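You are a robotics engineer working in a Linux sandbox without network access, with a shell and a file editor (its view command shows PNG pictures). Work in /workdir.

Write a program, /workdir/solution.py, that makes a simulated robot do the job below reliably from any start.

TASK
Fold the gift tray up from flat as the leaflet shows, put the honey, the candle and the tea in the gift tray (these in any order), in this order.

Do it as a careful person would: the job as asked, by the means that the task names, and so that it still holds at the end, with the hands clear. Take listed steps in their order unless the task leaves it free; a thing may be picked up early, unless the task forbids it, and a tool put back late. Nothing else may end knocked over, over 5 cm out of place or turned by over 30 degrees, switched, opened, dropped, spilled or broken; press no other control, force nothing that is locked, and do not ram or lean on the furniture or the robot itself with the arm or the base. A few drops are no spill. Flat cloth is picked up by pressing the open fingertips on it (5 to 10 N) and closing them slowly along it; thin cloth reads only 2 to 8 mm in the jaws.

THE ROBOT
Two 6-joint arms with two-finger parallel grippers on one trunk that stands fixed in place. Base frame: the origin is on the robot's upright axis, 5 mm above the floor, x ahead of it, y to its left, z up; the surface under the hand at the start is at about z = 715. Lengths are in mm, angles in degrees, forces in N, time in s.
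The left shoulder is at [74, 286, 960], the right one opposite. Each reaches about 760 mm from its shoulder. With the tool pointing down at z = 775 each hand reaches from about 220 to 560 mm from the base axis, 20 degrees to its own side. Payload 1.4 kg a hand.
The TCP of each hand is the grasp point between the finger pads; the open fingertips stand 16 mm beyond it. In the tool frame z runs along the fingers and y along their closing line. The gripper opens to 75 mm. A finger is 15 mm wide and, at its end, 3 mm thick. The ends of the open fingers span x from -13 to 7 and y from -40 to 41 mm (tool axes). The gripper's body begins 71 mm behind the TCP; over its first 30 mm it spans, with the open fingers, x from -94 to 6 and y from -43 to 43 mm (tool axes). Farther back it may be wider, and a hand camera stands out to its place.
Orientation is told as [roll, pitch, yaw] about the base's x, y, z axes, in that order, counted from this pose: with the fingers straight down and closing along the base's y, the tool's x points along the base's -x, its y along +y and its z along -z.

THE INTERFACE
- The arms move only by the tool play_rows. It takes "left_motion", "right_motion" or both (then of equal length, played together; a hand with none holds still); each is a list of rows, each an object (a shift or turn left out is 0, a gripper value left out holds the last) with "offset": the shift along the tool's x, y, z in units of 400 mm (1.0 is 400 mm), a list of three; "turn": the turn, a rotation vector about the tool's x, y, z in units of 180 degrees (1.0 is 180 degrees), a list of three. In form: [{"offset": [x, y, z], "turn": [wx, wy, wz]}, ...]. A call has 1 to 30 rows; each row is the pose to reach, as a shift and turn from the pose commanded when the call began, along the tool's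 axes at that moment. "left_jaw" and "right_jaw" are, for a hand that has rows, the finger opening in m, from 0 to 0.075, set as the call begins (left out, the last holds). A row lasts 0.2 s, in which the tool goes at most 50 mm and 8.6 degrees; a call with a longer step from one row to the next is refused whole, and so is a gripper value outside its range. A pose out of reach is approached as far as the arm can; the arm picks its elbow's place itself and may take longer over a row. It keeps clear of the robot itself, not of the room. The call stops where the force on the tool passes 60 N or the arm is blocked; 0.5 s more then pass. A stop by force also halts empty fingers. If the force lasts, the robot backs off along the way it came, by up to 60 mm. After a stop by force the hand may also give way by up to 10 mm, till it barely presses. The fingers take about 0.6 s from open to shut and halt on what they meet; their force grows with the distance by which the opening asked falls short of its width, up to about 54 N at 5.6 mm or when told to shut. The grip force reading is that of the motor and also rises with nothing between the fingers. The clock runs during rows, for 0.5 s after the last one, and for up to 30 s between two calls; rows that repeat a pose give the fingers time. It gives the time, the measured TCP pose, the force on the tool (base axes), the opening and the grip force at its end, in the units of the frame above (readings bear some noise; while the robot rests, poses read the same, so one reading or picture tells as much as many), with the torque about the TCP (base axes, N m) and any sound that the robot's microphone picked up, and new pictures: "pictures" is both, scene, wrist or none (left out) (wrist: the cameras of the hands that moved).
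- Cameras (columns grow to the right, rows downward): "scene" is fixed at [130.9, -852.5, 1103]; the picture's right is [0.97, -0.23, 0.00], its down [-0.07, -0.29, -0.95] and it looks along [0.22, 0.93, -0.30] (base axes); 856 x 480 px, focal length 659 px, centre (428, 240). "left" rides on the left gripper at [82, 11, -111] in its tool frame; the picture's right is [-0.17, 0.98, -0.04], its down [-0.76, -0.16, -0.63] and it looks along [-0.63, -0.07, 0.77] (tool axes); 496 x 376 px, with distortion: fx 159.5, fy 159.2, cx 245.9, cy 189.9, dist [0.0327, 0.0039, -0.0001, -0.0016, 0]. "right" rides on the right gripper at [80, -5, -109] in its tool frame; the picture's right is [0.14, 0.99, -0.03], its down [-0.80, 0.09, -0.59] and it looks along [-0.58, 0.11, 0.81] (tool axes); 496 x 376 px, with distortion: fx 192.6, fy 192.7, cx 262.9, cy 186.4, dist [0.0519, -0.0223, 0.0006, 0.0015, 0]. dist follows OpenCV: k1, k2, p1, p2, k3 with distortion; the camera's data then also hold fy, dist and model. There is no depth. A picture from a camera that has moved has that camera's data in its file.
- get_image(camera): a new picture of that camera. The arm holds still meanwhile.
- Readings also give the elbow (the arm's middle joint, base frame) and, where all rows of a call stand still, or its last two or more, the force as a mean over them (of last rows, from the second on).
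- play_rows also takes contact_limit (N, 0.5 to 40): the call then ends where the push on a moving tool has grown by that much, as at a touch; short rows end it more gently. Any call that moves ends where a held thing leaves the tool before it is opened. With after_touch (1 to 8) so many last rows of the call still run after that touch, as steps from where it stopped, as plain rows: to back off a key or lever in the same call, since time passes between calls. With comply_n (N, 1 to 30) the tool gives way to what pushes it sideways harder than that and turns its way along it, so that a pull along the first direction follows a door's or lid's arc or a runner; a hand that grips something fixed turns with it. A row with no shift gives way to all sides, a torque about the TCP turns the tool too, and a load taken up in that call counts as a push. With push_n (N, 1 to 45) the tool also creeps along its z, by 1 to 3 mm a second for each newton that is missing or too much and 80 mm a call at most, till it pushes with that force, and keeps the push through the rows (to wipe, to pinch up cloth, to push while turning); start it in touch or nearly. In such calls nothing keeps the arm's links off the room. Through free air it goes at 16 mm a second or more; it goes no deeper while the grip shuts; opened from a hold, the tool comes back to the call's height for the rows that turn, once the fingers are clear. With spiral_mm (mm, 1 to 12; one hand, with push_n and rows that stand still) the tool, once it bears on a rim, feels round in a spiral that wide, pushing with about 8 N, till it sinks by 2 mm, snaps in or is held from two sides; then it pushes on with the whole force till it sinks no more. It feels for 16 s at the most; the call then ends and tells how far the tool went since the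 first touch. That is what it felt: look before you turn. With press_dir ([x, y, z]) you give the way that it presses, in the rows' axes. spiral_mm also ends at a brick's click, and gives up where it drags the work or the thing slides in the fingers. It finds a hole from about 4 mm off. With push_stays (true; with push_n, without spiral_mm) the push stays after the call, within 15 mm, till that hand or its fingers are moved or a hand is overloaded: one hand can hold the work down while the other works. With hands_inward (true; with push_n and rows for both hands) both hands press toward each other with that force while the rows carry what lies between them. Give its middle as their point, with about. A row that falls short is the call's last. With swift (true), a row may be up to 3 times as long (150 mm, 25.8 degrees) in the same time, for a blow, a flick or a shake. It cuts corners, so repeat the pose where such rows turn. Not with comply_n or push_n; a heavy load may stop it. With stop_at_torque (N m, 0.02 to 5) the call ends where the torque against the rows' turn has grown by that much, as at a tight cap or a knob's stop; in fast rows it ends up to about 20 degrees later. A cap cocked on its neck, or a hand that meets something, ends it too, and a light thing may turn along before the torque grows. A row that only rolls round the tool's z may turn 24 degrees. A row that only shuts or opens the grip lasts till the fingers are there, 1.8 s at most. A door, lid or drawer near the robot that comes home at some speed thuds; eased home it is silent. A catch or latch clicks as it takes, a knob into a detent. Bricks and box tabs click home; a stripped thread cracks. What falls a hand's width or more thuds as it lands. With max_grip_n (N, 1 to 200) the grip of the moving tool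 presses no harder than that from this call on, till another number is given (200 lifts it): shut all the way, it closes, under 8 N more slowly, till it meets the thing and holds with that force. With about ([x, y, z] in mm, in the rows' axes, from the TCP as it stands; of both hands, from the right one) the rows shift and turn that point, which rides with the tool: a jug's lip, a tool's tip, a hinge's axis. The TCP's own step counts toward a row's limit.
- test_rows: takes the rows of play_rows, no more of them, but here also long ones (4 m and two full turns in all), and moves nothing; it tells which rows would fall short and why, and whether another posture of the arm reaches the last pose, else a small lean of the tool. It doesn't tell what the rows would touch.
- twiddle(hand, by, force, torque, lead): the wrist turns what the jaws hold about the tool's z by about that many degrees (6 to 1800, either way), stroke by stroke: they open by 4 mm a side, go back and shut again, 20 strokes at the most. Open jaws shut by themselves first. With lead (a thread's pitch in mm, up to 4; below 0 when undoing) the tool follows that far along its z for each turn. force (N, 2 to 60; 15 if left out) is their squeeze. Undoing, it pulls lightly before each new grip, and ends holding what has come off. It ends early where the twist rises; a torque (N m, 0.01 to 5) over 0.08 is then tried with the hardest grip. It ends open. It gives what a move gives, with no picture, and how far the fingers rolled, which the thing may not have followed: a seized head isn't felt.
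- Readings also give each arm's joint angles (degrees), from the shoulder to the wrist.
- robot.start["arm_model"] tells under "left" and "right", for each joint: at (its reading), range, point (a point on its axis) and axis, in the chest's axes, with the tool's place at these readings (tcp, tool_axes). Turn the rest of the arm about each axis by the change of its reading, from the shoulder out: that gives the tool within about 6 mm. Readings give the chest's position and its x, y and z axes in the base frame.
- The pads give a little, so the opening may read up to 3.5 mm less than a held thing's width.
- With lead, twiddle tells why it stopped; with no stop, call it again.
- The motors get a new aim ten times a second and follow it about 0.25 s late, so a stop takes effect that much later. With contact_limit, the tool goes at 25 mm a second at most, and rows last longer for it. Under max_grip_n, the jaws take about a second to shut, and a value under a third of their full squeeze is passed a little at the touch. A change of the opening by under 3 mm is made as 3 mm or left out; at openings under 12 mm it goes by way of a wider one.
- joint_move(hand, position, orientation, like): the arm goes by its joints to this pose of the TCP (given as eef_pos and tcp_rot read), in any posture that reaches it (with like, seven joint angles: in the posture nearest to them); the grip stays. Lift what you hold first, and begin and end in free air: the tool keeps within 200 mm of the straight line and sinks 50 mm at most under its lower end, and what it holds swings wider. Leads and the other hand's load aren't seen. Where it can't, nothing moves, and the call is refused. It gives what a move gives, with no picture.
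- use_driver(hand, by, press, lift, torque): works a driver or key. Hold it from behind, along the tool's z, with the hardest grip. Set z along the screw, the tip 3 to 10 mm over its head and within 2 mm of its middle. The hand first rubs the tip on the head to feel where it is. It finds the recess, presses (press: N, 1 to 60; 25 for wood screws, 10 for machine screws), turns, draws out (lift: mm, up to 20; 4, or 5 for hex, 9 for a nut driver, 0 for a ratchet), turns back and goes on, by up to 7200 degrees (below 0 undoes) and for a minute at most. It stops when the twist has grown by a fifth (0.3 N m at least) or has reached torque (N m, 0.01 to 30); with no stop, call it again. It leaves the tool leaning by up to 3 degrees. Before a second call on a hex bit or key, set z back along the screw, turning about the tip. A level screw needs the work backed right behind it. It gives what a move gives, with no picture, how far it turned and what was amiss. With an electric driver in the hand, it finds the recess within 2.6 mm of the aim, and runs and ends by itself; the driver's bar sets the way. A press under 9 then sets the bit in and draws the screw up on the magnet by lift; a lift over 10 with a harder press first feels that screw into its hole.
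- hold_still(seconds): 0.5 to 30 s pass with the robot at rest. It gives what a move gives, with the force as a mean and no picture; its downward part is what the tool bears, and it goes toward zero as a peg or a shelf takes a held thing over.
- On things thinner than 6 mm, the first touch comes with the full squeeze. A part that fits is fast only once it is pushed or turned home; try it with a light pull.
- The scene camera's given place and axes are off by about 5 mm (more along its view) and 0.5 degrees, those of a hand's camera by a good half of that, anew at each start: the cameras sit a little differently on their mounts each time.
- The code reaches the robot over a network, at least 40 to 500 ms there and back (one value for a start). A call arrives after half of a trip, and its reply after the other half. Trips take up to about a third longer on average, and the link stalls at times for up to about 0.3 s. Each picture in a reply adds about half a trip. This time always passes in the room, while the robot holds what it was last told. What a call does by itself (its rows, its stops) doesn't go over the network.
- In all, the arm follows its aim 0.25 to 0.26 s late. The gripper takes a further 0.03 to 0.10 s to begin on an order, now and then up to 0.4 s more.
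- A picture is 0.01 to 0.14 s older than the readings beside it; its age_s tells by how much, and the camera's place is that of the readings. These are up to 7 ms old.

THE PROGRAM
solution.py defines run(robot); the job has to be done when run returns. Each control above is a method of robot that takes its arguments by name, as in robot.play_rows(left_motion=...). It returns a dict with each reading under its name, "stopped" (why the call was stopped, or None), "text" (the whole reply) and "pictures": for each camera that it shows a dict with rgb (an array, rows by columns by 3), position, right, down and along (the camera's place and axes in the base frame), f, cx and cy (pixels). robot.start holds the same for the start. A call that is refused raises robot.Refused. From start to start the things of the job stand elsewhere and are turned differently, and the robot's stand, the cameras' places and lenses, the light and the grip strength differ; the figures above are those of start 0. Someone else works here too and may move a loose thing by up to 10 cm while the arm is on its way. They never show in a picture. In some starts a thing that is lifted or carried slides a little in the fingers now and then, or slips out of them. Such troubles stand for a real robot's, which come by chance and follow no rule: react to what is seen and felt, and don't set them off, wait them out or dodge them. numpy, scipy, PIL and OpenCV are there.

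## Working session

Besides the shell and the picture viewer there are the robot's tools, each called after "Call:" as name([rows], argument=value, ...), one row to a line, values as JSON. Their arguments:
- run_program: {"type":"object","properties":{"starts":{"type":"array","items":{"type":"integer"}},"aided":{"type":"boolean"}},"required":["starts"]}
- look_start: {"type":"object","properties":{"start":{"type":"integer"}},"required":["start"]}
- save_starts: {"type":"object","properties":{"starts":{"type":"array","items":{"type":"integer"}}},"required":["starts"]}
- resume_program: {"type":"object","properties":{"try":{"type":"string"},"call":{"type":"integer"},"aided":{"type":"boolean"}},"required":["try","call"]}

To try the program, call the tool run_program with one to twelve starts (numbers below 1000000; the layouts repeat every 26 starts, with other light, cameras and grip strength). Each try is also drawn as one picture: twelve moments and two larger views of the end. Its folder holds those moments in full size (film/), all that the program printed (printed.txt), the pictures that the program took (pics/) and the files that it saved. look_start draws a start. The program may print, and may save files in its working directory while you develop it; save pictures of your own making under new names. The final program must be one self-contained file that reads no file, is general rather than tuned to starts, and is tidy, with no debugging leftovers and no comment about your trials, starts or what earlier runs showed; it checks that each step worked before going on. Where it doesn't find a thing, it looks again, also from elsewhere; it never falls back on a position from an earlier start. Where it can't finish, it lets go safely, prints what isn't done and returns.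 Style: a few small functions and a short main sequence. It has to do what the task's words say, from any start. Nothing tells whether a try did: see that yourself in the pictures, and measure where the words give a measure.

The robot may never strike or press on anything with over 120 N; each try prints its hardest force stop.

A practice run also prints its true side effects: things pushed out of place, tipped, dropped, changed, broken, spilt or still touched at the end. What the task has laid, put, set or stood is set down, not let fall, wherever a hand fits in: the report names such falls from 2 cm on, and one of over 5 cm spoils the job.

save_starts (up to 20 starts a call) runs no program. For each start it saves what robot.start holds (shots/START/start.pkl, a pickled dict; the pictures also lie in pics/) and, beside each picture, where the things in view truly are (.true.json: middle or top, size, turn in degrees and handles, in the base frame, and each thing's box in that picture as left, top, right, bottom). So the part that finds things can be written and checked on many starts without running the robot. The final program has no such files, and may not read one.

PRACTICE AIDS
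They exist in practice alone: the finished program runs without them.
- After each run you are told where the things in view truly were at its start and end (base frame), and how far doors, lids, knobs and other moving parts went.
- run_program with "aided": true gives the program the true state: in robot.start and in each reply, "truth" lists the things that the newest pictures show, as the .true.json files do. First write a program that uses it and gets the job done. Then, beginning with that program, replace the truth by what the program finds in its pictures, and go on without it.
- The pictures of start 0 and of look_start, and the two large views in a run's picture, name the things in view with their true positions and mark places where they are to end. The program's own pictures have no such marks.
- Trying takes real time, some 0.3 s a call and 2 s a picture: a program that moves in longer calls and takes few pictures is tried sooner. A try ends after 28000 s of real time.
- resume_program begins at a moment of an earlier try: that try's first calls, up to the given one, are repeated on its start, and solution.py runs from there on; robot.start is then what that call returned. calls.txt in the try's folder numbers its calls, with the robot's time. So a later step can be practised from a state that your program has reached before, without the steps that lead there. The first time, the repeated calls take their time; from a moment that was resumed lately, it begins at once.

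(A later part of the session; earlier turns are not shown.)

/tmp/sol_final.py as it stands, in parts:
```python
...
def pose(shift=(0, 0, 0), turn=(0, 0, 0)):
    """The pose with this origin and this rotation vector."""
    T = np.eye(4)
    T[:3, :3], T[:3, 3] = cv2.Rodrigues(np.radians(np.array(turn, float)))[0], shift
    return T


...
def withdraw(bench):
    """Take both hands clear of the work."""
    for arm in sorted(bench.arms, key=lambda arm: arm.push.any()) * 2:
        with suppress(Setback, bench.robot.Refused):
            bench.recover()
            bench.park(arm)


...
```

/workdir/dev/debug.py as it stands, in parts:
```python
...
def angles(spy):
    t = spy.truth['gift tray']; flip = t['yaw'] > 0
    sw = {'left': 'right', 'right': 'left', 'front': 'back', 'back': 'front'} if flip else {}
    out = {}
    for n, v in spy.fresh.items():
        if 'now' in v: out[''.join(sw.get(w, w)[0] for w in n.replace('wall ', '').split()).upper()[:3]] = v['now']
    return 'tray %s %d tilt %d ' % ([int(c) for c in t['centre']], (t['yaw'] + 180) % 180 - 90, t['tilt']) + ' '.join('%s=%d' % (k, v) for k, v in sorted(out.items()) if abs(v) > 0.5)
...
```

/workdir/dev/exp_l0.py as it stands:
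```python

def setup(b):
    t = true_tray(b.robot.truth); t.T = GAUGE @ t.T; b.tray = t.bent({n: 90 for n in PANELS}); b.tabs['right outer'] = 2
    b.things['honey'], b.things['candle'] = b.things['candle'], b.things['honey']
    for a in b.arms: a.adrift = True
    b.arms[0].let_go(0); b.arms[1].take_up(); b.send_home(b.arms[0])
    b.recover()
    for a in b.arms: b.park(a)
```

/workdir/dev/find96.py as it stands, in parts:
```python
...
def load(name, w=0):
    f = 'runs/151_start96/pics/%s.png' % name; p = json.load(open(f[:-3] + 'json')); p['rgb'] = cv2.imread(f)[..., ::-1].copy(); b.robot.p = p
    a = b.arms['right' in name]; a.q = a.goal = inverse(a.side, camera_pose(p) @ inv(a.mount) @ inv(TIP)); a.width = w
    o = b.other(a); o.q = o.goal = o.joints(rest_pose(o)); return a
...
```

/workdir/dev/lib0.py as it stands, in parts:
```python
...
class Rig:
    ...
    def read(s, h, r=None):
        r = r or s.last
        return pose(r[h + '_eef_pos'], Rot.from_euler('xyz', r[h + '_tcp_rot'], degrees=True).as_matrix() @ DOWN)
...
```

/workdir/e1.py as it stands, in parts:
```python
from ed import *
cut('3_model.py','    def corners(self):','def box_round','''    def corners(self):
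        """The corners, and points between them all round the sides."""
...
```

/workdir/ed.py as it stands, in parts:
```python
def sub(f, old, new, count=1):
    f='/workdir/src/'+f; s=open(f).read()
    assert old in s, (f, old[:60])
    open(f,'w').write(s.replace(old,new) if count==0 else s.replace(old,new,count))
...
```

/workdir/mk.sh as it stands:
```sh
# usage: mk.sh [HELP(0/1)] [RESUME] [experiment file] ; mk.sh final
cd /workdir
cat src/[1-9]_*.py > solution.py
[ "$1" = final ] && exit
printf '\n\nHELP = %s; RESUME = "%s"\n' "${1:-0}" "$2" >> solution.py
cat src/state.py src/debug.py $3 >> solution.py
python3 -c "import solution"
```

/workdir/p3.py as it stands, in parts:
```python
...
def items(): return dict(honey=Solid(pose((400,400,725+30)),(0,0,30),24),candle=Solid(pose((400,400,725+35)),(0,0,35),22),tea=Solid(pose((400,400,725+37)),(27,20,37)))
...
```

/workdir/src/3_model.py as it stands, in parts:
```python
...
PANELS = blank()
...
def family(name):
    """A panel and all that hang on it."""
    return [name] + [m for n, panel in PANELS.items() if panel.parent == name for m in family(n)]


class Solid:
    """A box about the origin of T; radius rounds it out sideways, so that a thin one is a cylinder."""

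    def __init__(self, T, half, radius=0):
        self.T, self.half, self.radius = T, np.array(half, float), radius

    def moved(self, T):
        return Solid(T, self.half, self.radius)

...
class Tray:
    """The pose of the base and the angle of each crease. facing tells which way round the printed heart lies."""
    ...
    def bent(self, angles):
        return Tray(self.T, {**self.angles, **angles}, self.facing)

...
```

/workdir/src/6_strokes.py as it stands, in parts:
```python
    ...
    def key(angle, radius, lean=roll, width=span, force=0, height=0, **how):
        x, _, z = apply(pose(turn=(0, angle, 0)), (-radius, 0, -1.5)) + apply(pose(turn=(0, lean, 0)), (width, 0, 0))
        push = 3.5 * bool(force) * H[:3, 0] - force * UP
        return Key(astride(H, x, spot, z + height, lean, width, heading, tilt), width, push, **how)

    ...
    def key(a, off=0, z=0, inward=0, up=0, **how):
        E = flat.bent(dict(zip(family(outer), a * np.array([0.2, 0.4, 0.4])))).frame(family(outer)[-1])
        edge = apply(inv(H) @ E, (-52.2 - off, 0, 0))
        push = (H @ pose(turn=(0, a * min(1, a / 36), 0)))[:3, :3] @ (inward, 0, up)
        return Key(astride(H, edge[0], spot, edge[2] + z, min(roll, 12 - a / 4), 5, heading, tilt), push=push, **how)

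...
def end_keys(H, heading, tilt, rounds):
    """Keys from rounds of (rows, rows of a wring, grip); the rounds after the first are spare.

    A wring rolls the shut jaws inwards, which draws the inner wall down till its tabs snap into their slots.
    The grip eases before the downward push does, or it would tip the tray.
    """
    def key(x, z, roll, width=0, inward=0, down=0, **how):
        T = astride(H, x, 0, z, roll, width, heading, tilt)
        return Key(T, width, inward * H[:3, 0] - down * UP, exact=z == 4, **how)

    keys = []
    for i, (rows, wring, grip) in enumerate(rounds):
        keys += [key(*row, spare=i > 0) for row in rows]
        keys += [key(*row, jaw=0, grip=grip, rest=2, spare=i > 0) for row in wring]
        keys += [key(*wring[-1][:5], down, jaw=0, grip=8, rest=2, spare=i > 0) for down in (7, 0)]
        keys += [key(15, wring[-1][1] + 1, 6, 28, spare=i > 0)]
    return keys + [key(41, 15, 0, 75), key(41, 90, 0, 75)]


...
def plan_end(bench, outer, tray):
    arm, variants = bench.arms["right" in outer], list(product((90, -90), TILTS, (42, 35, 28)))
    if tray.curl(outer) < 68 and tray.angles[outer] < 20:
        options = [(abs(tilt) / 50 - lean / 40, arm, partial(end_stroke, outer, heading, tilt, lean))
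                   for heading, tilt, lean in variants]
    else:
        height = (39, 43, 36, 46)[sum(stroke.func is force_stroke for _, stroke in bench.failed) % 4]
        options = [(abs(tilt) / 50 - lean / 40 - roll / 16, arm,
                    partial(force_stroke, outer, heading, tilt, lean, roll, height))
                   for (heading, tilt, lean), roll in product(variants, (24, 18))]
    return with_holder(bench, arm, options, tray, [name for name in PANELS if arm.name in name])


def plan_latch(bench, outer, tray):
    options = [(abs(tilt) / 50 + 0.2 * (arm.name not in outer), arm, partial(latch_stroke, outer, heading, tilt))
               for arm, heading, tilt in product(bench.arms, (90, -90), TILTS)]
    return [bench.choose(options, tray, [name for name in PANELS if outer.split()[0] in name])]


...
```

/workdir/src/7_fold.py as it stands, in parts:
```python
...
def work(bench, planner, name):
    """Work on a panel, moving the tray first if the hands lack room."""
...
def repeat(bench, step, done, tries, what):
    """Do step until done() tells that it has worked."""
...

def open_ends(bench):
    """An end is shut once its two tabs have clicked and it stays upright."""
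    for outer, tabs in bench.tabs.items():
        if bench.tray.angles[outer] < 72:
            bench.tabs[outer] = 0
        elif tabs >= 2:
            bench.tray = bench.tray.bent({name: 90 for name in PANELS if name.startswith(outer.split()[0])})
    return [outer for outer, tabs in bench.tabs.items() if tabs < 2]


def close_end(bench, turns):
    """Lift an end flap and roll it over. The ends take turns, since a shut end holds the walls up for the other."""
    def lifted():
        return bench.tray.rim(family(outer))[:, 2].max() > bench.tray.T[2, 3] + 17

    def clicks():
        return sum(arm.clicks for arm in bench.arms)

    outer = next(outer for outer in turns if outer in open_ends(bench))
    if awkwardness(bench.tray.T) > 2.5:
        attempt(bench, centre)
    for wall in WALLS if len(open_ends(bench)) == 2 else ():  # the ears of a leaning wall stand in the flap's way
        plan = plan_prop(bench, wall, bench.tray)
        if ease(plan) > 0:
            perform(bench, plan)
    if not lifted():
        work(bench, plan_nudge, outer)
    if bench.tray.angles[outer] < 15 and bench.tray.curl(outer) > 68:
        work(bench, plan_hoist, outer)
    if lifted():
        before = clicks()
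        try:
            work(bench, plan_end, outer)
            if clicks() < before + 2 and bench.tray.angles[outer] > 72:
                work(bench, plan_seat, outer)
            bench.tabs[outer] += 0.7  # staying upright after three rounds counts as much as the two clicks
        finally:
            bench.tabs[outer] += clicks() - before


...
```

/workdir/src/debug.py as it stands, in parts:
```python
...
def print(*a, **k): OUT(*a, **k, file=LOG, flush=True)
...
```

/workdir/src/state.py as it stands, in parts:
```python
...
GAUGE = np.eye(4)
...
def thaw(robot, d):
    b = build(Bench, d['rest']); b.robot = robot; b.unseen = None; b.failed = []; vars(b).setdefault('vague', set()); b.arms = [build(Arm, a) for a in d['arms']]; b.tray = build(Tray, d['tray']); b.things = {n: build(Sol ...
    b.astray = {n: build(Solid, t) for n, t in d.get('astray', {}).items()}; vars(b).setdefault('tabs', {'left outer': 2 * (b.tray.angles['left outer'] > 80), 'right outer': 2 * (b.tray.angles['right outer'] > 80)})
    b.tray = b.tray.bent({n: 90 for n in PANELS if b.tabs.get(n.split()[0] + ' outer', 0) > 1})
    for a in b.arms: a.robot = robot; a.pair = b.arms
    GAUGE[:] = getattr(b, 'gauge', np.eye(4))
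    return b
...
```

```bash
cd /workdir && PYTHONPATH=. python3 - <<'E'
from ed import *
sub('6_strokes.py', '''        keys += [key(*wring[-1][:5], down, jaw=0, grip=8, rest=2, spare=i > 0) for down in (7, 0)]
''', '''        keys += [key(*wring[-1][:5], 7, jaw=0, grip=8, rest=2, spare=i > 0)]
''')
sub('7_fold.py', '''def open_ends(bench):
    """An end is shut once its two tabs have clicked and it stays upright."""
    for outer, tabs in bench.tabs.items():
        if bench.tray.angles[outer] < 72:
            bench.tabs[outer] = 0
        elif tabs >= 2:
            bench.tray = bench.tray.bent({name: 90 for name in PANELS if name.startswith(outer.split()[0])})
    return''', '''def upright(bench, outer):
    """Whether an end stays upright. It does so only once it is tucked in, which does not show from straight above."""
    if bench.tray.angles[outer] > 72:
        bench.tray = bench.tray.bent(dict.fromkeys(end_panels(outer), 90))
    return bench.tray.angles[outer] > 72


def open_ends(bench):
    """An end is shut once its two tabs have clicked and it stays upright."""
    for outer in bench.tabs:
        if not upright(bench, outer):
            bench.tabs[outer] = 0
    return''')
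sub('7_fold.py', '''            work(bench, plan_end, outer)
            if clicks() < before + 2 and bench.tray.angles[outer] > 72:
                work(bench, plan_seat, outer)
''', '''            if not upright(bench, outer):
                work(bench, plan_end, outer)
            for planner in (plan_latch, plan_seat):
                if upright(bench, outer) and clicks() < before + 2:
                    work(bench, planner, outer)
''')
sub('3_model.py', '''class Solid:''', '''def end_panels(outer):
    """The flap and the two ears at one end."""
    return [name for name in PANELS if name.startswith(outer.split()[0])]


class Solid:''')
sub('6_strokes.py', "[name for name in PANELS if outer.split()[0] in name]", "end_panels(outer)")
sub('6_strokes.py', "[name for name in PANELS if arm.name in name]", "end_panels(outer)")
E
cat > /tmp/t.py <<'E'
import sys, glob
exec(''.join(open(f).read() for f in sorted(glob.glob(sys.argv[1] + '/[1-9]_*.py')))); exec(open('src/state.py').read())
d, n, T = pickle.load(open('runs/151_start91/s654.pkl', 'rb')); b = thaw(None, d); b.things = {'leaflet': b.things['leaflet']}
for x, y, a in ((417, -70, -4), (385, 0, 0), (360, -120, 10), (376, -113, 0), (400, 100, -10)):
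  out = []
  for o in b.tabs:
    b.tray = Tray(GAUGE @ pose((x, y, 721.5), (0, 0, a)), dict.fromkeys(PANELS, 90))
    if 'plan_latch' in globals(): p = plan_latch(b, o, b.tray); out.append('latch %.2f %s' % (p[0][0], p[0][1].name[0]))
    b.tray = b.tray.bent(dict(zip(family(o), (52, 42, 78))))
    p = plan_end(b, o, b.tray); out.append('%.2f %.2f %s' % (p[0][0], p[1][0], p[1][2].args[1:]))
  print(x, y, *out)
E
(python3 /tmp/t.py src_bak_1215 > /tmp/o.txt &); python3 /tmp/t.py src; sleep 1; echo; cat /tmp/o.txt
cat > dev/exp_l5.py <<'E'

def experiment(b):
    setup(b); work(b, plan_end, 'left outer')
    if sum(a.clicks for a in b.arms) < 2:
        turns = cycle(list(b.tabs))
        repeat(b, partial(close_end, b, turns), lambda: not open_ends(b), 2, "close both ends")
    withdraw(b)
E
sh mk.sh 0 151_start91/s654 "dev/exp_l0.py dev/exp_l5.py"
```

```text
417 -70 latch 1.00 l -0.03 1.00 (90, -10, 42, 24, 39) latch 0.99 r 0.01 1.00 (-90, 10, 42, 24, 39)
385 0 latch 0.99 l 0.81 0.98 (90, 0, 42, 24, 39) latch 0.99 r 0.81 0.88 (-90, 0, 42, 24, 39)
360 -120 latch 0.99 r 0.46 -0.82 (90, 0, 42, 18, 39) latch 0.99 r -0.03 1.00 (-90, 10, 42, 24, 39)
376 -113 latch 0.99 r 0.92 0.39 (90, 0, 42, 18, 39) latch 0.99 r 0.12 1.00 (-90, 10, 42, 24, 39)
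400 100 latch 0.99 l 0.81 0.83 (90, 0, 42, 24, 39) latch 0.99 l 0.24 -0.47 (-90, 10, 42, 18, 39)

417 -70 -0.05 1.00 (90, -10, 42, 24, 39) -0.14 1.00 (-90, 10, 42, 24, 39)
385 0 0.76 0.89 (90, 0, 42, 24, 39) 0.76 0.80 (-90, 0, 42, 24, 39)
360 -120 0.46 -0.72 (90, 0, 42, 18, 39) -0.36 1.00 (-90, 10, 42, 24, 39)
376 -113 0.92 0.39 (90, 0, 42, 18, 39) 0.08 1.00 (-90, 10, 42, 24, 39)
400 100 0.76 0.83 (90, 0, 42, 24, 39) 0.36 -0.40 (-90, 10, 42, 18, 39)
```

Call:
resume_program(try="151_start91", call=654, aided=true)

```text
start 91: the program ran to its end; ended at 1403 s after 87 calls; force stops 0; side effects: none; picture: runs/159_start91/film.png
truly, at the start (base frame, mm): gift tray middle [333.0, -120.0, 723.0], turned -105.0 degrees; honey middle [413.0, 233.0, 752.0], turned 98.0 degrees; gift tray inside top [337.0, -121.0, 724.0], turned -105.0 degrees; candle middle [504.0, -275.0, 755.0], turned 85.0 degrees; tea middle [456.0, -394.0, 760.0], turned -35.0 degrees; gift tray left front ear middle [277.0, 28.0, 723.0], turned to 0.0 degrees (shut 90.0, open 0.0); gift tray right wall top middle [293.0, -275.0, 723.0], turned to 0.0 degrees (shut 90.0, open 0.0); gift tray right inner wall middle [285.0, -303.0, 723.0], turned to 0.0 degrees (shut 90.0, open 0.0); gift tray right outer wall middle [300.0, -246.0, 723.0], turned to 0.0 degrees (shut 90.0, open 0.0); gift tray right back ear middle [389.0, -269.0, 723.0], turned to 0.0 degrees (shut 90.0, open 0.0); gift tray left outer wall middle [366.0, 6.0, 723.0], turned to 0.0 degrees (shut 90.0, open 0.0); gift tray left wall top middle [373.0, 35.0, 723.0], turned to 0.0 degrees (shut 90.0, open 0.0); gift tray front wall middle [243.0, -97.0, 723.0], turned to 0.0 degrees (shut 90.0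, open 0.0); gift tray left inner wall middle [381.0, 63.0, 723.0], turned to 0.0 degrees (shut 90.0, open 0.0); gift tray right front ear middle [211.0, -222.0, 723.0], turned to 0.0 degrees (shut 90.0, open 0.0); gift tray back wall middle [423.0, -144.0, 723.0], turned to 0.0 degrees (shut 90.0, open 0.0)
truly, at the end (base frame, mm): gift tray middle [419.0, -75.0, 723.0], turned -89.0 degrees; honey middle [413.0, 233.0, 752.0], turned 98.0 degrees; gift tray inside top [423.0, -75.0, 724.0], turned -89.0 degrees; candle middle [504.0, -275.0, 755.0], turned 85.0 degrees; tea middle [456.0, -394.0, 760.0], turned -35.0 degrees; gift tray right wall top middle [421.0, -175.0, 776.0], turned to 83.8 degrees (shut 90.0, open 0.0); gift tray right front ear middle [384.0, -176.0, 748.0], turned to 89.6 degrees (shut 90.0, open 0.0); gift tray right outer wall middle [421.0, -179.0, 749.0], turned to 89.5 degrees (shut 90.0, open 0.0); gift tray right inner wall middle [421.0, -171.0, 750.0], turned to 95.4 degrees (shut 90.0, open 0.0); gift tray front wall middle [352.0, -76.0, 749.0], turned to 89.3 degrees (shut 90.0, open 0.0); gift tray left wall top middle [417.0, 25.0, 776.0], turned to 80.1 degrees (shut 90.0, open 0.0); gift tray left outer wall middle [417.0, 28.0, 749.0], turned to 89.5 degrees (shut 90.0, open 0.0); gift tray back wall middle [486.0, -74.0, 749.0], turned to 89.1 degrees (shut 90.0, open 0.0); gift tray left inner wall middle [417.0, 21.0, 751.0], turned to 99.0 degrees (shut 90.0, open 0.0)
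truly, parts that move: gift tray left front ear turns from 90 (shut) to 0 (open) degrees: 0 at the start, 0 to 92 on the way, 89.6 at the end; gift tray right wall top turns from 90 (shut) to 0 (open) degrees: 0 at the start, 0 to 83.8 on the way, 83.8 at the end; gift tray right inner wall turns from 90 (shut) to 0 (open) degrees: 0 at the start, 0 to 95.4 on the way, 95.4 at the end; gift tray right outer wall turns from 90 (shut) to 0 (open) degrees: 0 at the start, 0 to 89.5 on the way, 89.5 at the end; gift tray right back ear turns from 90 (shut) to 0 (open) degrees: 0 at the start, 0 to 89.6 on the way, 89.6 at the end; gift tray left outer wall turns from 90 (shut) to 0 (open) degrees: 0 at the start, 0 to 90.6 on the way, 89.5 at the end; gift tray left wall top turns from 90 (shut) to 0 (open) degrees: 0 at the start, 0 to 86.3 on the way, 80.1 at the end; gift tray front wall turns from 90 (shut) to 0 (open) degrees: 0 at the start, 0 to 89.3 on the way, 89.3 at the end
END calls 741 time 1402.9 cpu 24
```

```bash
cd /workdir; L=$(ls -td runs/*_start91 | head -1)/log.txt; grep PLAN $L; sed -n '/force_stroke/,$p' $L | sed -E 's/ (FW|BW|[LR][FB]E|R[OTI])=[-+0-9]+//g; s/ w 0.0 g [0-9.]+//' | cut -c1-130 | tail -n +14 | grep -v '^    \|^  File' | head -56
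```

```text
#666 t1262 PLAN 1.0 l grip_stroke ['front wall', 0, -90, 0]
#681 t1307 PLAN 0.9 r hold_stroke [] + 0.6 l force_stroke ['left outer', 90, 0, 28, 18, 39]
   .694 l [ -1 203  86] err [-1  0 -1] F [-4  1  0] (417,-71,1) LO=89 LT=69 LI=108
#695 track (417,-71,1) d[-0.5 -1.7  0.6] 1.8 tilt0 LO=89+0 LT=69+20 LI=108-18
   .696 l [  0 204  86] err [0 1 0] F [1 1 2] (417,-71,1) LO=89 LT=69 LI=108
   .697 l [ -3 205  45] err [-2  1 -1] F [1 0 1] (417,-71,1) LO=89 LT=69 LI=108
   .698 l [ -3 205   4] err [-3  1 -2] F [0 1 2] (417,-71,1) LO=89 LT=69 LI=108
   .699 l [ -3 204   4] err [-3  1 -1] F [-3  2  1] (417,-71,1) LO=89 LT=69 LI=108
   .700 l [  1 204   5] err [1 1 0] F [-1  0  1] (417,-71,1) LO=89 LT=69 LI=108
   .701 l [  1 203   6] err [ 1 -1  0] F [ 2  0 -2] (417,-71,1) LO=89 LT=69 LI=107
   .702 l [  0 176   7] err [0 1 0] F [-1  0  2] (417,-71,1) LO=89 LT=69 LI=107
   .703 l [  0 151   8] err [ 0 -2  0] F [-3  2  2] (417,-71,1) LO=89 LT=69 LI=107
   .704 l [ -2 147  19] err [-2  2 -3] F [-1  0  1] (417,-71,1) LO=89 LT=69 LI=107
   .705 l [ -2 136  32] err [-2  2 -4] F [ 2 -1 -2] (417,-71,1) LO=89 LT=69 LI=107
   .706 l [ -1 135  32] err [-1  1 -3] F [ 2  0 -2] w 54.8 g 0.0 (417,-71,1) LO=89 LT=69 LI=107
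   .707 l [  1 116  57] err [ 1 -1  0] F [-1  1 -2] w 54.8 g 0.1 (417,-71,1) LO=89 LT=69 LI=107
   .708 l [ 0 90 60] err [ 0 -2  2] F [ 0  0 -2] w 47.8 g 0.1 (417,-71,1) LO=89 LT=69 LI=107
   .709 l [-2 90 46] err [-2  0 -3] F [0 4 2] w 48.1 g 1.0 (417,-71,1) LO=90 LT=57 LI=66
#710 TEXT stopped in row 2 (left hand): the held thing left the tool; the commanded pose is now the measured one
   .711 l [-1 98 37] err [-1  6 -4] F [ 1 16 12] w 24.1 g 39.8 (417,-71,1) LO=86 LT=83 LI=56
   .711 l [-1 98 37] err [-1  6 -4] F [ 1 16 12] w 24.1 g 39.8 (417,-71,1) LO=86 LT=83 LI=56
   .712 l [ 0 97 40] err [ 0  5 -1] F [ 1 14 27] w 24.1 g 39.4 (418,-71,1) LO=86 LT=83 LI=57
   .713 l [-3 97 38] err [-3  5 -3] F [ 3 12 41] w 24.1 g 39.7 (418,-71,1) LO=86 LT=83 LI=57
   .714 l [-2 96 39] err [-2  6 -5] F [ 1 11 34] w 23.5 g 31.9 (418,-72,1) LO=88 LT=84 LI=70
   .715 l [ 0 97 39] err [ 0  6 -4] F [-2 14 13] w 23.5 g 30.2 (418,-72,1) LO=88 LT=86 LI=71
   .716 l [-2 96 37] err [-2  2 -5] F [ 0  1 -1] w 37.1 g 1.1 (418,-72,1) LO=82 LT=57 LI=66
   .717 l [-1 89 34] err [-1 -3 -4] F [-3  4  1] w 29.3 g 0.9 (419,-75,1) LO=89 LT=62 LI=71
   .718 l [-1 94 38] err [-1 -4 -3] F [-4  3  1] w 25.5 g 1.0 (419,-75,1) LO=85 LT=65 LI=76
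   .719 l [ 1 98 40] err [ 1 -2  0] F [ 3 -2  0] w 10.7 g 56.5 (419,-75,1) LO=90 LT=71 LI=100
   .720 l [ 1 96 43] err [ 1 -4  2] F [-4  6  6] w 10.4 g 57.1 (420,-75,0) LO=90 LT=70 LI=101
   .721 l [ 0 96 40] err [ 0 -4 -1] F [ 2  3 10] w 9.6 g 57.0 (420,-76,1) LO=90 LT=71 LI=108
#722 TEXT heard: click, click
   .722 l [ 1 96 41] err [ 1 -5 -1] F [ 1  3 15] w 11.0 g 57.3 (420,-76,1) LO=90 LT=79 LI=100
   .723 l [ 2 95 42] err [ 2 -7 -1] F [ 2  3 20] w 12.2 g 57.1 (420,-76,1) LO=90 LT=80 LI=100
   .724 l [ 1 98 40] err [ 1 -4 -3] F [ 3 -2  4] w 13.6 g 6.9 (420,-76,1) LO=90 LT=80 LI=100
   .725 l [ -1 101  42] err [-1 -1 -1] F [ 5 -4 -1] w 27.5 g 0.0 (419,-75,1) LO=89 LT=80 LI=99
   .726 l [-3 99 13] err [-3 -1 -3] F [ 3 -3 -1] w 75.1 g 0.1 (419,-75,1) LO=89 LT=80 LI=99
   .727 l [-2 98 89] err [-2 -2 -2] F [-1  0 -1] w 75.1 g 0.0 (419,-75,1) LO=89 LT=80 LI=99
   .728 l [ -3  81 127] err [-3 -2 -3] F [-4  4 -1] (419,-75,1) LO=89 LT=80 LI=99
#729 track (419,-75,1) d[-2.5  1.8  1. ] 1.2 tilt0 LO=89+0 LT=80-51 LI=99+10
   .731 l [ -3  81 127] err [1 0 1] F [1 0 0] (419,-75,1) LO=89 LT=80 LI=99
   .733 l [ -3  82 127] err [0 0 0] F [-1  1  0] (419,-75,1) LO=89 LT=80 LI=99
   .736 r [ -2 -56   2] err [ 2 -2  2] F [-1  0  0] (419,-75,1) LO=89 LT=80 LI=99
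   .738 r [ -3 -57 109] err [-1 -2 -1] F [ 0  1 -2] (419,-75,1) LO=89 LT=80 LI=99
   .740 l [-111  420  203] err [ 0  1 -1] F [4 0 2] (419,-75,1) LO=89 LT=80 LI=99
   .741 r [-140 -271  203] err [-2  0 -1] F [ 0  0 -2] (419,-75,1) LO=89 LT=80 LI=99
END calls 741 time 1402.9 cpu 24
```

```bash
cd /workdir && sh mk.sh final && python3 -c "import solution" && awk 'length>120' solution.py; cp -r src src_bak_1535; diff src_bak_1215 src | grep '^[<>]' | wc -l; python3 -m pyflakes solution.py 2>&1 | head
```

```text
91
python3.13: No module named pyflakes
```

Call:
run_program(starts=[101,102,103,104,105,106,107,108,109,110])

```text
start 101: the program ran to its end; ended at 1489 s after 779 calls; force stops 0; side effects: none; picture: runs/160_start101/film.png
truly, at the start (base frame, mm): gift tray middle [418.0, -181.0, 728.0], turned 130.0 degrees; honey middle [537.0, 47.0, 755.0], turned -29.0 degrees; gift tray inside top [415.0, -184.0, 729.0], turned 130.0 degrees; candle middle [271.0, -395.0, 764.0], turned 133.0 degrees; tea middle [454.0, -455.0, 766.0], turned 142.0 degrees; gift tray right inner wall middle [296.0, -37.0, 728.0], turned to 0.0 degrees (shut 90.0, open 0.0); gift tray right wall top middle [315.0, -60.0, 728.0], turned to 0.0 degrees (shut 90.0, open 0.0); gift tray right outer wall middle [334.0, -82.0, 728.0], turned to 0.0 degrees (shut 90.0, open 0.0); gift tray right front ear middle [404.0, -23.0, 728.0], turned to 0.0 degrees (shut 90.0, open 0.0); gift tray right back ear middle [264.0, -142.0, 728.0], turned to 0.0 degrees (shut 90.0, open 0.0); gift tray back wall middle [347.0, -242.0, 728.0], turned to 0.0 degrees (shut 90.0, open 0.0); gift tray left back ear middle [432.0, -340.0, 728.0], turned to 0.0 degrees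 (shut 90.0, open 0.0); gift tray front wall middle [489.0, -121.0, 728.0], turned to 0.0 degrees (shut 90.0, open 0.0); gift tray left outer wall middle [502.0, -280.0, 728.0], turned to 0.0 degrees (shut 90.0, open 0.0); gift tray left wall top middle [522.0, -303.0, 728.0], turned to 0.0 degrees (shut 90.0, open 0.0); gift tray left inner wall middle [541.0, -326.0, 728.0], turned to 0.0 degrees (shut 90.0, open 0.0)
truly, at the end (base frame, mm): gift tray middle [385.0, -116.0, 728.0], turned 92.0 degrees; honey middle [356.0, -60.0, 758.0], turned -51.0 degrees; gift tray inside top [381.0, -116.0, 729.0], turned 92.0 degrees; candle middle [360.0, -174.0, 767.0], turned -119.0 degrees; tea middle [404.0, -116.0, 769.0], turned -72.0 degrees; gift tray left wall top middle [389.0, -216.0, 781.0], turned to 93.3 degrees (shut 90.0, open 0.0); gift tray left outer wall middle [389.0, -219.0, 755.0], turned to 89.5 degrees (shut 90.0, open 0.0); gift tray left inner wall middle [388.0, -212.0, 754.0], turned to 85.9 degrees (shut 90.0, open 0.0); gift tray back wall middle [318.0, -118.0, 755.0], turned to 89.3 degrees (shut 90.0, open 0.0); gift tray front wall middle [451.0, -113.0, 755.0], turned to 89.4 degrees (shut 90.0, open 0.0); gift tray right wall top middle [380.0, -16.0, 781.0], turned to 92.8 degrees (shut 90.0, open 0.0); gift tray right inner wall middle [381.0, -19.0, 755.0], turned to 86.4 degrees (shut 90.0, open 0.0); gift tray right outer wall middle [380.0, -12.0, 755.0], turned to 89.5 degrees (shut 90.0, open 0.0)
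truly, parts that move: gift tray right inner wall turns from 90 (shut) to 0 (open) degrees: 0 at the start, 0 to 110.9 on the way, 86.4 at the end; gift tray right wall top turns from 90 (shut) to 0 (open) degrees: 0 at the start, 0 to 99 on the way, 92.8 at the end; gift tray right outer wall turns from 90 (shut) to 0 (open) degrees: 0 at the start, 0 to 90.5 on the way, 89.5 at the end; gift tray right front ear turns from 90 (shut) to 0 (open) degrees: 0 at the start, -19.9 to 151.4 on the way, 89.6 at the end; gift tray right back ear turns from 90 (shut) to 0 (open) degrees: 0 at the start, -9.3 to 158.4 on the way, 89.6 at the end; gift tray back wall turns from 90 (shut) to 0 (open) degrees: 0 at the start, 0 to 139 on the way, 89.3 at the end; gift tray left back ear turns from 90 (shut) to 0 (open) degrees: 0 at the start, -9.3 to 153.5 on the way, 89.6 at the end; gift tray front wall turns from 90 (shut) to 0 (open) degrees: 0 at the start, 0 to 143.4 on the way, 89.4 at the end
Trying again to put all three items in the tray: stopped in row 1 (right hand): the held thing left the tool; the commanded pose is now the measured one
Done: the tray is folded and the honey, the candle and the tea are in it.

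start 102: the program ran to its end; ended at 1617 s after 737 calls; force stops 0; side effects: none; picture: runs/160_start102/film.png
truly, at the start (base frame, mm): gift tray middle [474.0, -68.0, 731.0], turned -85.0 degrees; honey middle [364.0, 234.0, 761.0], turned -4.0 degrees; gift tray inside top [478.0, -68.0, 732.0], turned -85.0 degrees; candle middle [730.0, -283.0, 764.0], turned 67.0 degrees; tea middle [376.0, -318.0, 769.0], turned -57.0 degrees; gift tray left front ear middle [371.0, 53.0, 731.0], turned to 0.0 degrees (shut 90.0, open 0.0); gift tray front wall middle [381.0, -76.0, 731.0], turned to 0.0 degrees (shut 90.0, open 0.0); gift tray left outer wall middle [463.0, 62.0, 731.0], turned to 0.0 degrees (shut 90.0, open 0.0); gift tray left wall top middle [460.0, 91.0, 731.0], turned to 0.0 degrees (shut 90.0, open 0.0); gift tray left inner wall middle [457.0, 121.0, 731.0], turned to 0.0 degrees (shut 90.0, open 0.0); gift tray right front ear middle [394.0, -205.0, 731.0], turned to 0.0 degrees (shut 90.0, open 0.0); gift tray left back ear middle [554.0, 69.0, 731.0], turned to 0.0 degrees (shut 90.0, open 0.0); gift tray back wall middle [567.0, -60.0, 731.0], turned to 0.0 degrees (shut 90.0, open 0.0); gift tray right outer wall middle [486.0, -197.0, 731.0], turned to 0.0 degrees (shut 90.0, open 0.0); gift tray right wall top middle [489.0, -227.0, 731.0], turned to 0.0 degrees (shut 90.0, open 0.0); gift tray right inner wall middle [491.0, -256.0, 731.0], turned to 0.0 degrees (shut 90.0, open 0.0)
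truly, at the end (base frame, mm): gift tray middle [399.0, -31.0, 731.0], turned -93.0 degrees; honey middle [377.0, 22.0, 764.0], turned -91.0 degrees; gift tray inside top [403.0, -32.0, 732.0], turned -93.0 degrees; candle middle [423.0, -33.0, 767.0], turned 52.0 degrees; tea middle [364.0, -87.0, 772.0], turned -2.0 degrees; gift tray right wall top middle [394.0, -132.0, 784.0], turned to 93.3 degrees (shut 90.0, open 0.0); gift tray right outer wall middle [394.0, -135.0, 758.0], turned to 89.5 degrees (shut 90.0, open 0.0); gift tray right inner wall middle [394.0, -128.0, 757.0], turned to 86.0 degrees (shut 90.0, open 0.0); gift tray left wall top middle [403.0, 69.0, 784.0], turned to 91.9 degrees (shut 90.0, open 0.0); gift tray left outer wall middle [404.0, 72.0, 758.0], turned to 89.5 degrees (shut 90.0, open 0.0); gift tray left inner wall middle [403.0, 65.0, 758.0], turned to 87.3 degrees (shut 90.0, open 0.0); gift tray front wall middle [332.0, -28.0, 758.0], turned to 89.5 degrees (shut 90.0, open 0.0); gift tray back wall middle [465.0, -35.0, 758.0], turned to 89.4 degrees (shut 90.0, open 0.0)
truly, parts that move: gift tray left front ear turns from 90 (shut) to 0 (open) degrees: 0 at the start, -59.5 to 153.4 on the way, 89.6 at the end; gift tray front wall turns from 90 (shut) to 0 (open) degrees: 0 at the start, 0 to 154.5 on the way, 89.5 at the end; gift tray left outer wall turns from 90 (shut) to 0 (open) degrees: 0 at the start, 0 to 90.6 on the way, 89.5 at the end; gift tray left wall top turns from 90 (shut) to 0 (open) degrees: 0 at the start, 0 to 99.6 on the way, 91.9 at the end; gift tray left inner wall turns from 90 (shut) to 0 (open) degrees: 0 at the start, 0 to 111.9 on the way, 87.3 at the end; gift tray right front ear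 turns from 90 (shut) to 0 (open) degrees: 0 at the start, -59.5 to 153.9 on the way, 89.6 at the end; gift tray left back ear turns from 90 (shut) to 0 (open) degrees: 0 at the start, -60.3 to 147.6 on the way, 89.6 at the end; gift tray back wall turns from 90 (shut) to 0 (open) degrees: 0 at the start, 0 to 155.3 on the way, 89.4 at the end
Done: the tray is folded and the honey, the candle and the tea are in it.

start 103: the program ran to its end; ended at 1237 s after 675 calls; force stops 1, the hardest at 60 N; side effects: none; picture: runs/160_start103/film.png
truly, at the start (base frame, mm): gift tray middle [416.0, -82.0, 717.0], turned -97.0 degrees; honey middle [543.0, 363.0, 746.0], turned 72.0 degrees; gift tray inside top [420.0, -82.0, 718.0], turned -97.0 degrees; candle middle [591.0, -423.0, 749.0], turned -9.0 degrees; tea middle [265.0, -357.0, 752.0], turned -104.0 degrees; gift tray right inner wall middle [393.0, -269.0, 717.0], turned to 0.0 degrees (shut 90.0, open 0.0); gift tray right wall top middle [396.0, -240.0, 717.0], turned to 0.0 degrees (shut 90.0, open 0.0); gift tray left front ear middle [340.0, 58.0, 717.0], turned to 0.0 degrees (shut 90.0, open 0.0); gift tray right front ear middle [309.0, -199.0, 717.0], turned to 0.0 degrees (shut 90.0, open 0.0); gift tray right outer wall middle [400.0, -211.0, 717.0], turned to 0.0 degrees (shut 90.0, open 0.0); gift tray front wall middle [323.0, -70.0, 717.0], turned to 0.0 degrees (shut 90.0, open 0.0); gift tray right back ear middle [491.0, -221.0, 717.0], turned to 0.0 degrees (shut 90.0, open 0.0); gift tray left outer wall middle [431.0, 47.0, 717.0], turned to 0.0 degrees (shut 90.0, open 0.0); gift tray left wall top middle [435.0, 77.0, 717.0], turned to 0.0 degrees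 (shut 90.0, open 0.0); gift tray left inner wall middle [438.0, 106.0, 717.0], turned to 0.0 degrees (shut 90.0, open 0.0); gift tray left back ear middle [522.0, 36.0, 717.0], turned to 0.0 degrees (shut 90.0, open 0.0)
truly, at the end (base frame, mm): gift tray middle [393.0, -23.0, 717.0], turned -87.0 degrees; honey middle [365.0, 30.0, 749.0], turned -82.0 degrees; gift tray inside top [397.0, -23.0, 718.0], turned -87.0 degrees; candle middle [373.0, -76.0, 752.0], turned 166.0 degrees; tea middle [417.0, -24.0, 755.0], turned -177.0 degrees; gift tray right wall top middle [397.0, -123.0, 770.0], turned to 93.6 degrees (shut 90.0, open 0.0); gift tray right front ear middle [360.0, -125.0, 742.0], turned to 89.6 degrees (shut 90.0, open 0.0); gift tray right outer wall middle [398.0, -127.0, 743.0], turned to 89.5 degrees (shut 90.0, open 0.0); gift tray right inner wall middle [397.0, -120.0, 743.0], turned to 85.6 degrees (shut 90.0, open 0.0); gift tray left wall top middle [388.0, 77.0, 770.0], turned to 91.1 degrees (shut 90.0, open 0.0); gift tray left outer wall middle [388.0, 80.0, 743.0], turned to 89.5 degrees (shut 90.0, open 0.0); gift tray left inner wall middle [388.0, 73.0, 744.0], turned to 88.1 degrees (shut 90.0, open 0.0); gift tray front wall middle [326.0, -26.0, 743.0], turned to 89.4 degrees (shut 90.0, open 0.0); gift tray back wall middle [460.0, -20.0, 743.0], turned to 89.4 degrees (shut 90.0, open 0.0); leaflet middle [673.0, -133.0, 835.0], turned -96.0 degrees
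truly, parts that move: gift tray right inner wall turns from 90 (shut) to 0 (open) degrees: 0 at the start, -0.1 to 119.6 on the way, 85.6 at the end; gift tray right wall top turns from 90 (shut) to 0 (open) degrees: 0 at the start, 0 to 100 on the way, 93.6 at the end; gift tray left front ear turns from 90 (shut) to 0 (open) degrees: 0 at the start, -60.9 to 154.2 on the way, 89.6 at the end; gift tray right front ear turns from 90 (shut) to 0 (open) degrees: 0 at the start, -60.9 to 155 on the way, 89.6 at the end; gift tray right outer wall turns from 90 (shut) to 0 (open) degrees: 0 at the start, 0 to 90.5 on the way, 89.5 at the end; gift tray front wall turns from 90 (shut) to 0 (open) degrees: 0 at the start, 0 to 155.3 on the way, 89.4 at the end; gift tray right back ear turns from 90 (shut) to 0 (open) degrees: 0 at the start, -53.7 to 151.6 on the way, 89.6 at the end; gift tray left outer wall turns from 90 (shut) to 0 (open) degrees: 0 at the start, 0 to 90.5 on the way, 89.5 at the end
Trying again to fold the back wall: stopped in row 2 (right hand): the force on the tool passed its limit at 60 N (the readings are from after the stop); the commanded pose is now the measured one
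Trying again to put all three items in the tray: the candle has moved
Done: the tray is folded and the honey, the candle and the tea are in it.

start 104: the program ran to its end; ended at 1276 s after 720 calls; force stops 0; side effects: none; picture: runs/160_start104/film.png
truly, at the start (base frame, mm): gift tray middle [276.0, -35.0, 717.0], turned -84.0 degrees; honey middle [377.0, 306.0, 744.0], turned 10.0 degrees; gift tray inside top [280.0, -34.0, 718.0], turned -84.0 degrees; candle middle [443.0, -270.0, 750.0], turned 9.0 degrees; tea middle [383.0, -327.0, 751.0], turned 41.0 degrees; gift tray right inner wall middle [295.0, -223.0, 717.0], turned to 0.0 degrees (shut 90.0, open 0.0); gift tray right wall top middle [292.0, -194.0, 717.0], turned to 0.0 degrees (shut 90.0, open 0.0); gift tray right outer wall middle [289.0, -164.0, 717.0], turned to 0.0 degrees (shut 90.0, open 0.0); gift tray right back ear middle [381.0, -154.0, 717.0], turned to 0.0 degrees (shut 90.0, open 0.0); gift tray left outer wall middle [263.0, 95.0, 717.0], turned to 0.0 degrees (shut 90.0, open 0.0); gift tray right front ear middle [198.0, -173.0, 717.0], turned to 0.0 degrees (shut 90.0, open 0.0); gift tray left wall top middle [260.0, 124.0, 717.0], turned to 0.0 degrees (shut 90.0, open 0.0); gift tray left back ear middle [355.0, 103.0, 717.0], turned to 0.0 degrees (shut 90.0, open 0.0); gift tray left front ear middle [172.0, 85.0, 717.0], turned to 0.0 degrees (shut 90.0, open 0.0); gift tray back wall middle [369.0, -25.0, 717.0], turned to 0.0 degrees (shut 90.0, open 0.0); gift tray left inner wall middle [257.0, 154.0, 717.0], turned to 0.0 degrees (shut 90.0, open 0.0)
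truly, at the end (base frame, mm): gift tray middle [382.0, -6.0, 717.0], turned -91.0 degrees; honey middle [357.0, 45.0, 747.0], turned -50.0 degrees; gift tray inside top [386.0, -6.0, 718.0], turned -91.0 degrees; candle middle [353.0, -62.0, 753.0], turned -8.0 degrees; tea middle [402.0, -5.0, 754.0], turned 74.0 degrees; gift tray right wall top middle [381.0, -106.0, 769.0], turned to 93.6 degrees (shut 90.0, open 0.0); gift tray left wall top middle [384.0, 94.0, 770.0], turned to 89.7 degrees (shut 90.0, open 0.0); gift tray right outer wall middle [381.0, -110.0, 743.0], turned to 89.5 degrees (shut 90.0, open 0.0); gift tray left outer wall middle [384.0, 97.0, 743.0], turned to 89.5 degrees (shut 90.0, open 0.0); gift tray right inner wall middle [381.0, -103.0, 743.0], turned to 85.6 degrees (shut 90.0, open 0.0); gift tray left inner wall middle [384.0, 90.0, 744.0], turned to 89.5 degrees (shut 90.0, open 0.0); leaflet middle [567.0, 114.0, 835.0], turned -77.0 degrees; gift tray front wall middle [316.0, -5.0, 743.0], turned to 89.5 degrees (shut 90.0, open 0.0); gift tray back wall middle [449.0, -7.0, 743.0], turned to 89.4 degrees (shut 90.0, open 0.0)
truly, parts that move: gift tray right inner wall turns from 90 (shut) to 0 (open) degrees: 0 at the start, -0.4 to 119.7 on the way, 85.6 at the end; gift tray right wall top turns from 90 (shut) to 0 (open) degrees: 0 at the start, 0 to 99.8 on the way, 93.6 at the end; gift tray right outer wall turns from 90 (shut) to 0 (open) degrees: 0 at the start, 0 to 90.5 on the way, 89.5 at the end; gift tray right back ear turns from 90 (shut) to 0 (open) degrees: 0 at the start, -46.7 to 155.5 on the way, 89.6 at the end; gift tray left outer wall turns from 90 (shut) to 0 (open) degrees: 0 at the start,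 0 to 90.5 on the way, 89.5 at the end; gift tray right front ear turns from 90 (shut) to 0 (open) degrees: 0 at the start, -63.2 to 152.9 on the way, 89.6 at the end; gift tray left wall top turns from 90 (shut) to 0 (open) degrees: 0 at the start, 0 to 99.9 on the way, 89.7 at the end; gift tray left back ear turns from 90 (shut) to 0 (open) degrees: 0 at the start, -46.7 to 149.9 on the way, 89.6 at the end
Trying again to put all three items in the tray: the candle has moved
Done: the tray is folded and the honey, the candle and the tea are in it.

start 105: the program ran to its end; ended at 1208 s after 703 calls; force stops 0; side effects: none; picture: runs/160_start105/film.png
truly, at the start (base frame, mm): gift tray middle [331.0, 6.0, 728.0], turned -126.0 degrees; honey middle [536.0, 274.0, 757.0], turned 123.0 degrees; gift tray inside top [334.0, 3.0, 729.0], turned -126.0 degrees; candle middle [203.0, -351.0, 762.0], turned 82.0 degrees; tea middle [441.0, -353.0, 762.0], turned 138.0 degrees; gift tray front wall middle [256.0, 61.0, 728.0], turned to 0.0 degrees (shut 90.0, open 0.0); gift tray left front ear middle [333.0, 164.0, 728.0], turned to 0.0 degrees (shut 90.0, open 0.0); gift tray left outer wall middle [408.0, 110.0, 728.0], turned to 0.0 degrees (shut 90.0, open 0.0); gift tray left wall top middle [425.0, 134.0, 728.0], turned to 0.0 degrees (shut 90.0, open 0.0); gift tray left inner wall middle [443.0, 158.0, 728.0], turned to 0.0 degrees (shut 90.0, open 0.0); gift tray right back ear middle [328.0, -153.0, 728.0], turned to 0.0 degrees (shut 90.0, open 0.0); gift tray back wall middle [406.0, -50.0, 728.0], turned to 0.0 degrees (shut 90.0, open 0.0); gift tray left back ear middle [481.0, 56.0, 728.0], turned to 0.0 degrees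 (shut 90.0, open 0.0); gift tray right inner wall middle [219.0, -147.0, 728.0], turned to 0.0 degrees (shut 90.0, open 0.0); gift tray right wall top middle [236.0, -123.0, 728.0], turned to 0.0 degrees (shut 90.0, open 0.0); gift tray right front ear middle [180.0, -44.0, 728.0], turned to 0.0 degrees (shut 90.0, open 0.0)
truly, at the end (base frame, mm): gift tray middle [373.0, -15.0, 728.0], turned -89.0 degrees; honey middle [350.0, -67.0, 760.0], turned -160.0 degrees; gift tray inside top [377.0, -14.0, 729.0], turned -89.0 degrees; candle middle [348.0, 37.0, 765.0], turned 16.0 degrees; tea middle [394.0, -14.0, 765.0], turned -179.0 degrees; gift tray right wall top middle [375.0, -115.0, 781.0], turned to 92.0 degrees (shut 90.0, open 0.0); gift tray left wall top middle [370.0, 86.0, 781.0], turned to 91.0 degrees (shut 90.0, open 0.0); gift tray right front ear middle [338.0, -116.0, 753.0], turned to 89.6 degrees (shut 90.0, open 0.0); gift tray left front ear middle [333.0, 85.0, 753.0], turned to 89.6 degrees (shut 90.0, open 0.0); gift tray right outer wall middle [376.0, -118.0, 754.0], turned to 89.5 degrees (shut 90.0, open 0.0); gift tray left outer wall middle [370.0, 89.0, 754.0], turned to 89.5 degrees (shut 90.0, open 0.0); gift tray right inner wall middle [375.0, -111.0, 754.0], turned to 87.3 degrees (shut 90.0, open 0.0); gift tray left inner wall middle [370.0, 82.0, 754.0], turned to 88.2 degrees (shut 90.0, open 0.0); gift tray front wall middle [306.0, -16.0, 754.0], turned to 89.4 degrees (shut 90.0, open 0.0); gift tray back wall middle [440.0, -13.0, 754.0], turned to 89.4 degrees (shut 90.0, open 0.0)
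truly, parts that move: gift tray front wall turns from 90 (shut) to 0 (open) degrees: 0 at the start, 0 to 143.7 on the way, 89.4 at the end; gift tray left front ear turns from 90 (shut) to 0 (open) degrees: 0 at the start, -21 to 152.8 on the way, 89.6 at the end; gift tray left outer wall turns from 90 (shut) to 0 (open) degrees: 0 at the start, 0 to 90.5 on the way, 89.5 at the end; gift tray left wall top turns from 90 (shut) to 0 (open) degrees: 0 at the start, 0 to 99.3 on the way, 91 at the end; gift tray left inner wall turns from 90 (shut) to 0 (open) degrees: 0 at the start, -0.2 to 110.2 on the way, 88.2 at the end; gift tray right back ear turns from 90 (shut) to 0 (open) degrees: 0 at the start, -20.1 to 150.3 on the way, 89.6 at the end; gift tray back wall turns from 90 (shut) to 0 (open) degrees: 0 at the start, 0 to 143.4 on the way, 89.4 at the end; gift tray left back ear turns from 90 (shut) to 0 (open) degrees: 0 at the start, -20.1 to 149 on the way, 89.6 at the end
Done: the tray is folded and the honey, the candle and the tea are in it.

start 106: the program ran to its end; ended at 1246 s after 714 calls; force stops 0; side effects: none; picture: runs/160_start106/film.png
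truly, at the start (base frame, mm): gift tray middle [343.0, -14.0, 728.0], turned -92.0 degrees; honey middle [445.0, 285.0, 755.0], turned 118.0 degrees; gift tray inside top [347.0, -14.0, 729.0], turned -92.0 degrees; candle middle [506.0, -313.0, 760.0], turned -24.0 degrees; tea middle [322.0, -303.0, 766.0], turned -93.0 degrees; gift tray left outer wall middle [347.0, 116.0, 728.0], turned to 0.0 degrees (shut 90.0, open 0.0); gift tray left wall top middle [347.0, 146.0, 728.0], turned to 0.0 degrees (shut 90.0, open 0.0); gift tray left front ear middle [255.0, 118.0, 728.0], turned to 0.0 degrees (shut 90.0, open 0.0); gift tray left inner wall middle [348.0, 175.0, 728.0], turned to 0.0 degrees (shut 90.0, open 0.0); gift tray left back ear middle [438.0, 113.0, 728.0], turned to 0.0 degrees (shut 90.0, open 0.0); gift tray front wall middle [250.0, -11.0, 728.0], turned to 0.0 degrees (shut 90.0, open 0.0); gift tray back wall middle [436.0, -17.0, 728.0], turned to 0.0 degrees (shut 90.0, open 0.0); gift tray right outer wall middle [339.0, -144.0, 728.0], turned to 0.0 degrees (shut 90.0, open 0.0); leaflet middle [624.0, 22.0, 846.0], turned -85.0 degrees; gift tray right front ear middle [248.0, -141.0, 728.0], turned to 0.0 degrees (shut 90.0, open 0.0); gift tray right back ear middle [431.0, -146.0, 728.0], turned to 0.0 degrees (shut 90.0, open 0.0)
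truly, at the end (base frame, mm): gift tray middle [390.0, -8.0, 728.0], turned -92.0 degrees; honey middle [366.0, 49.0, 758.0], turned 95.0 degrees; gift tray inside top [394.0, -8.0, 729.0], turned -92.0 degrees; candle middle [360.0, -62.0, 763.0], turned -81.0 degrees; tea middle [410.0, -10.0, 769.0], turned -2.0 degrees; gift tray right wall top middle [386.0, -108.0, 781.0], turned to 93.5 degrees (shut 90.0, open 0.0); gift tray left wall top middle [394.0, 92.0, 781.0], turned to 93.6 degrees (shut 90.0, open 0.0); gift tray right front ear middle [349.0, -106.0, 753.0], turned to 89.6 degrees (shut 90.0, open 0.0); gift tray right outer wall middle [386.0, -111.0, 754.0], turned to 89.5 degrees (shut 90.0, open 0.0); gift tray left outer wall middle [394.0, 96.0, 754.0], turned to 89.5 degrees (shut 90.0, open 0.0); gift tray right inner wall middle [386.0, -104.0, 754.0], turned to 85.7 degrees (shut 90.0, open 0.0); gift tray left inner wall middle [394.0, 89.0, 754.0], turned to 85.6 degrees (shut 90.0, open 0.0); gift tray front wall middle [323.0, -5.0, 754.0], turned to 89.4 degrees (shut 90.0, open 0.0); gift tray back wall middle [457.0, -10.0, 754.0], turned to 89.4 degrees (shut 90.0, open 0.0)
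truly, parts that move: gift tray left outer wall turns from 90 (shut) to 0 (open) degrees: 0 at the start, 0 to 90.5 on the way, 89.5 at the end; gift tray left wall top turns from 90 (shut) to 0 (open) degrees: 0 at the start, 0 to 99.8 on the way, 93.6 at the end; gift tray left front ear turns from 90 (shut) to 0 (open) degrees: 0 at the start, -67.8 to 152.6 on the way, 89.6 at the end; gift tray left inner wall turns from 90 (shut) to 0 (open) degrees: 0 at the start, -0.1 to 118.8 on the way, 85.6 at the end; gift tray left back ear turns from 90 (shut) to 0 (open) degrees: 0 at the start, -45.5 to 152.3 on the way, 89.6 at the end; gift tray front wall turns from 90 (shut) to 0 (open) degrees: 0 at the start, 0 to 157.6 on the way, 89.4 at the end; gift tray back wall turns from 90 (shut) to 0 (open) degrees: 0 at the start, 0 to 151 on the way, 89.4 at the end; gift tray right outer wall turns from 90 (shut) to 0 (open) degrees: 0 at the start, 0 to 90.5 on the way, 89.5 at the end
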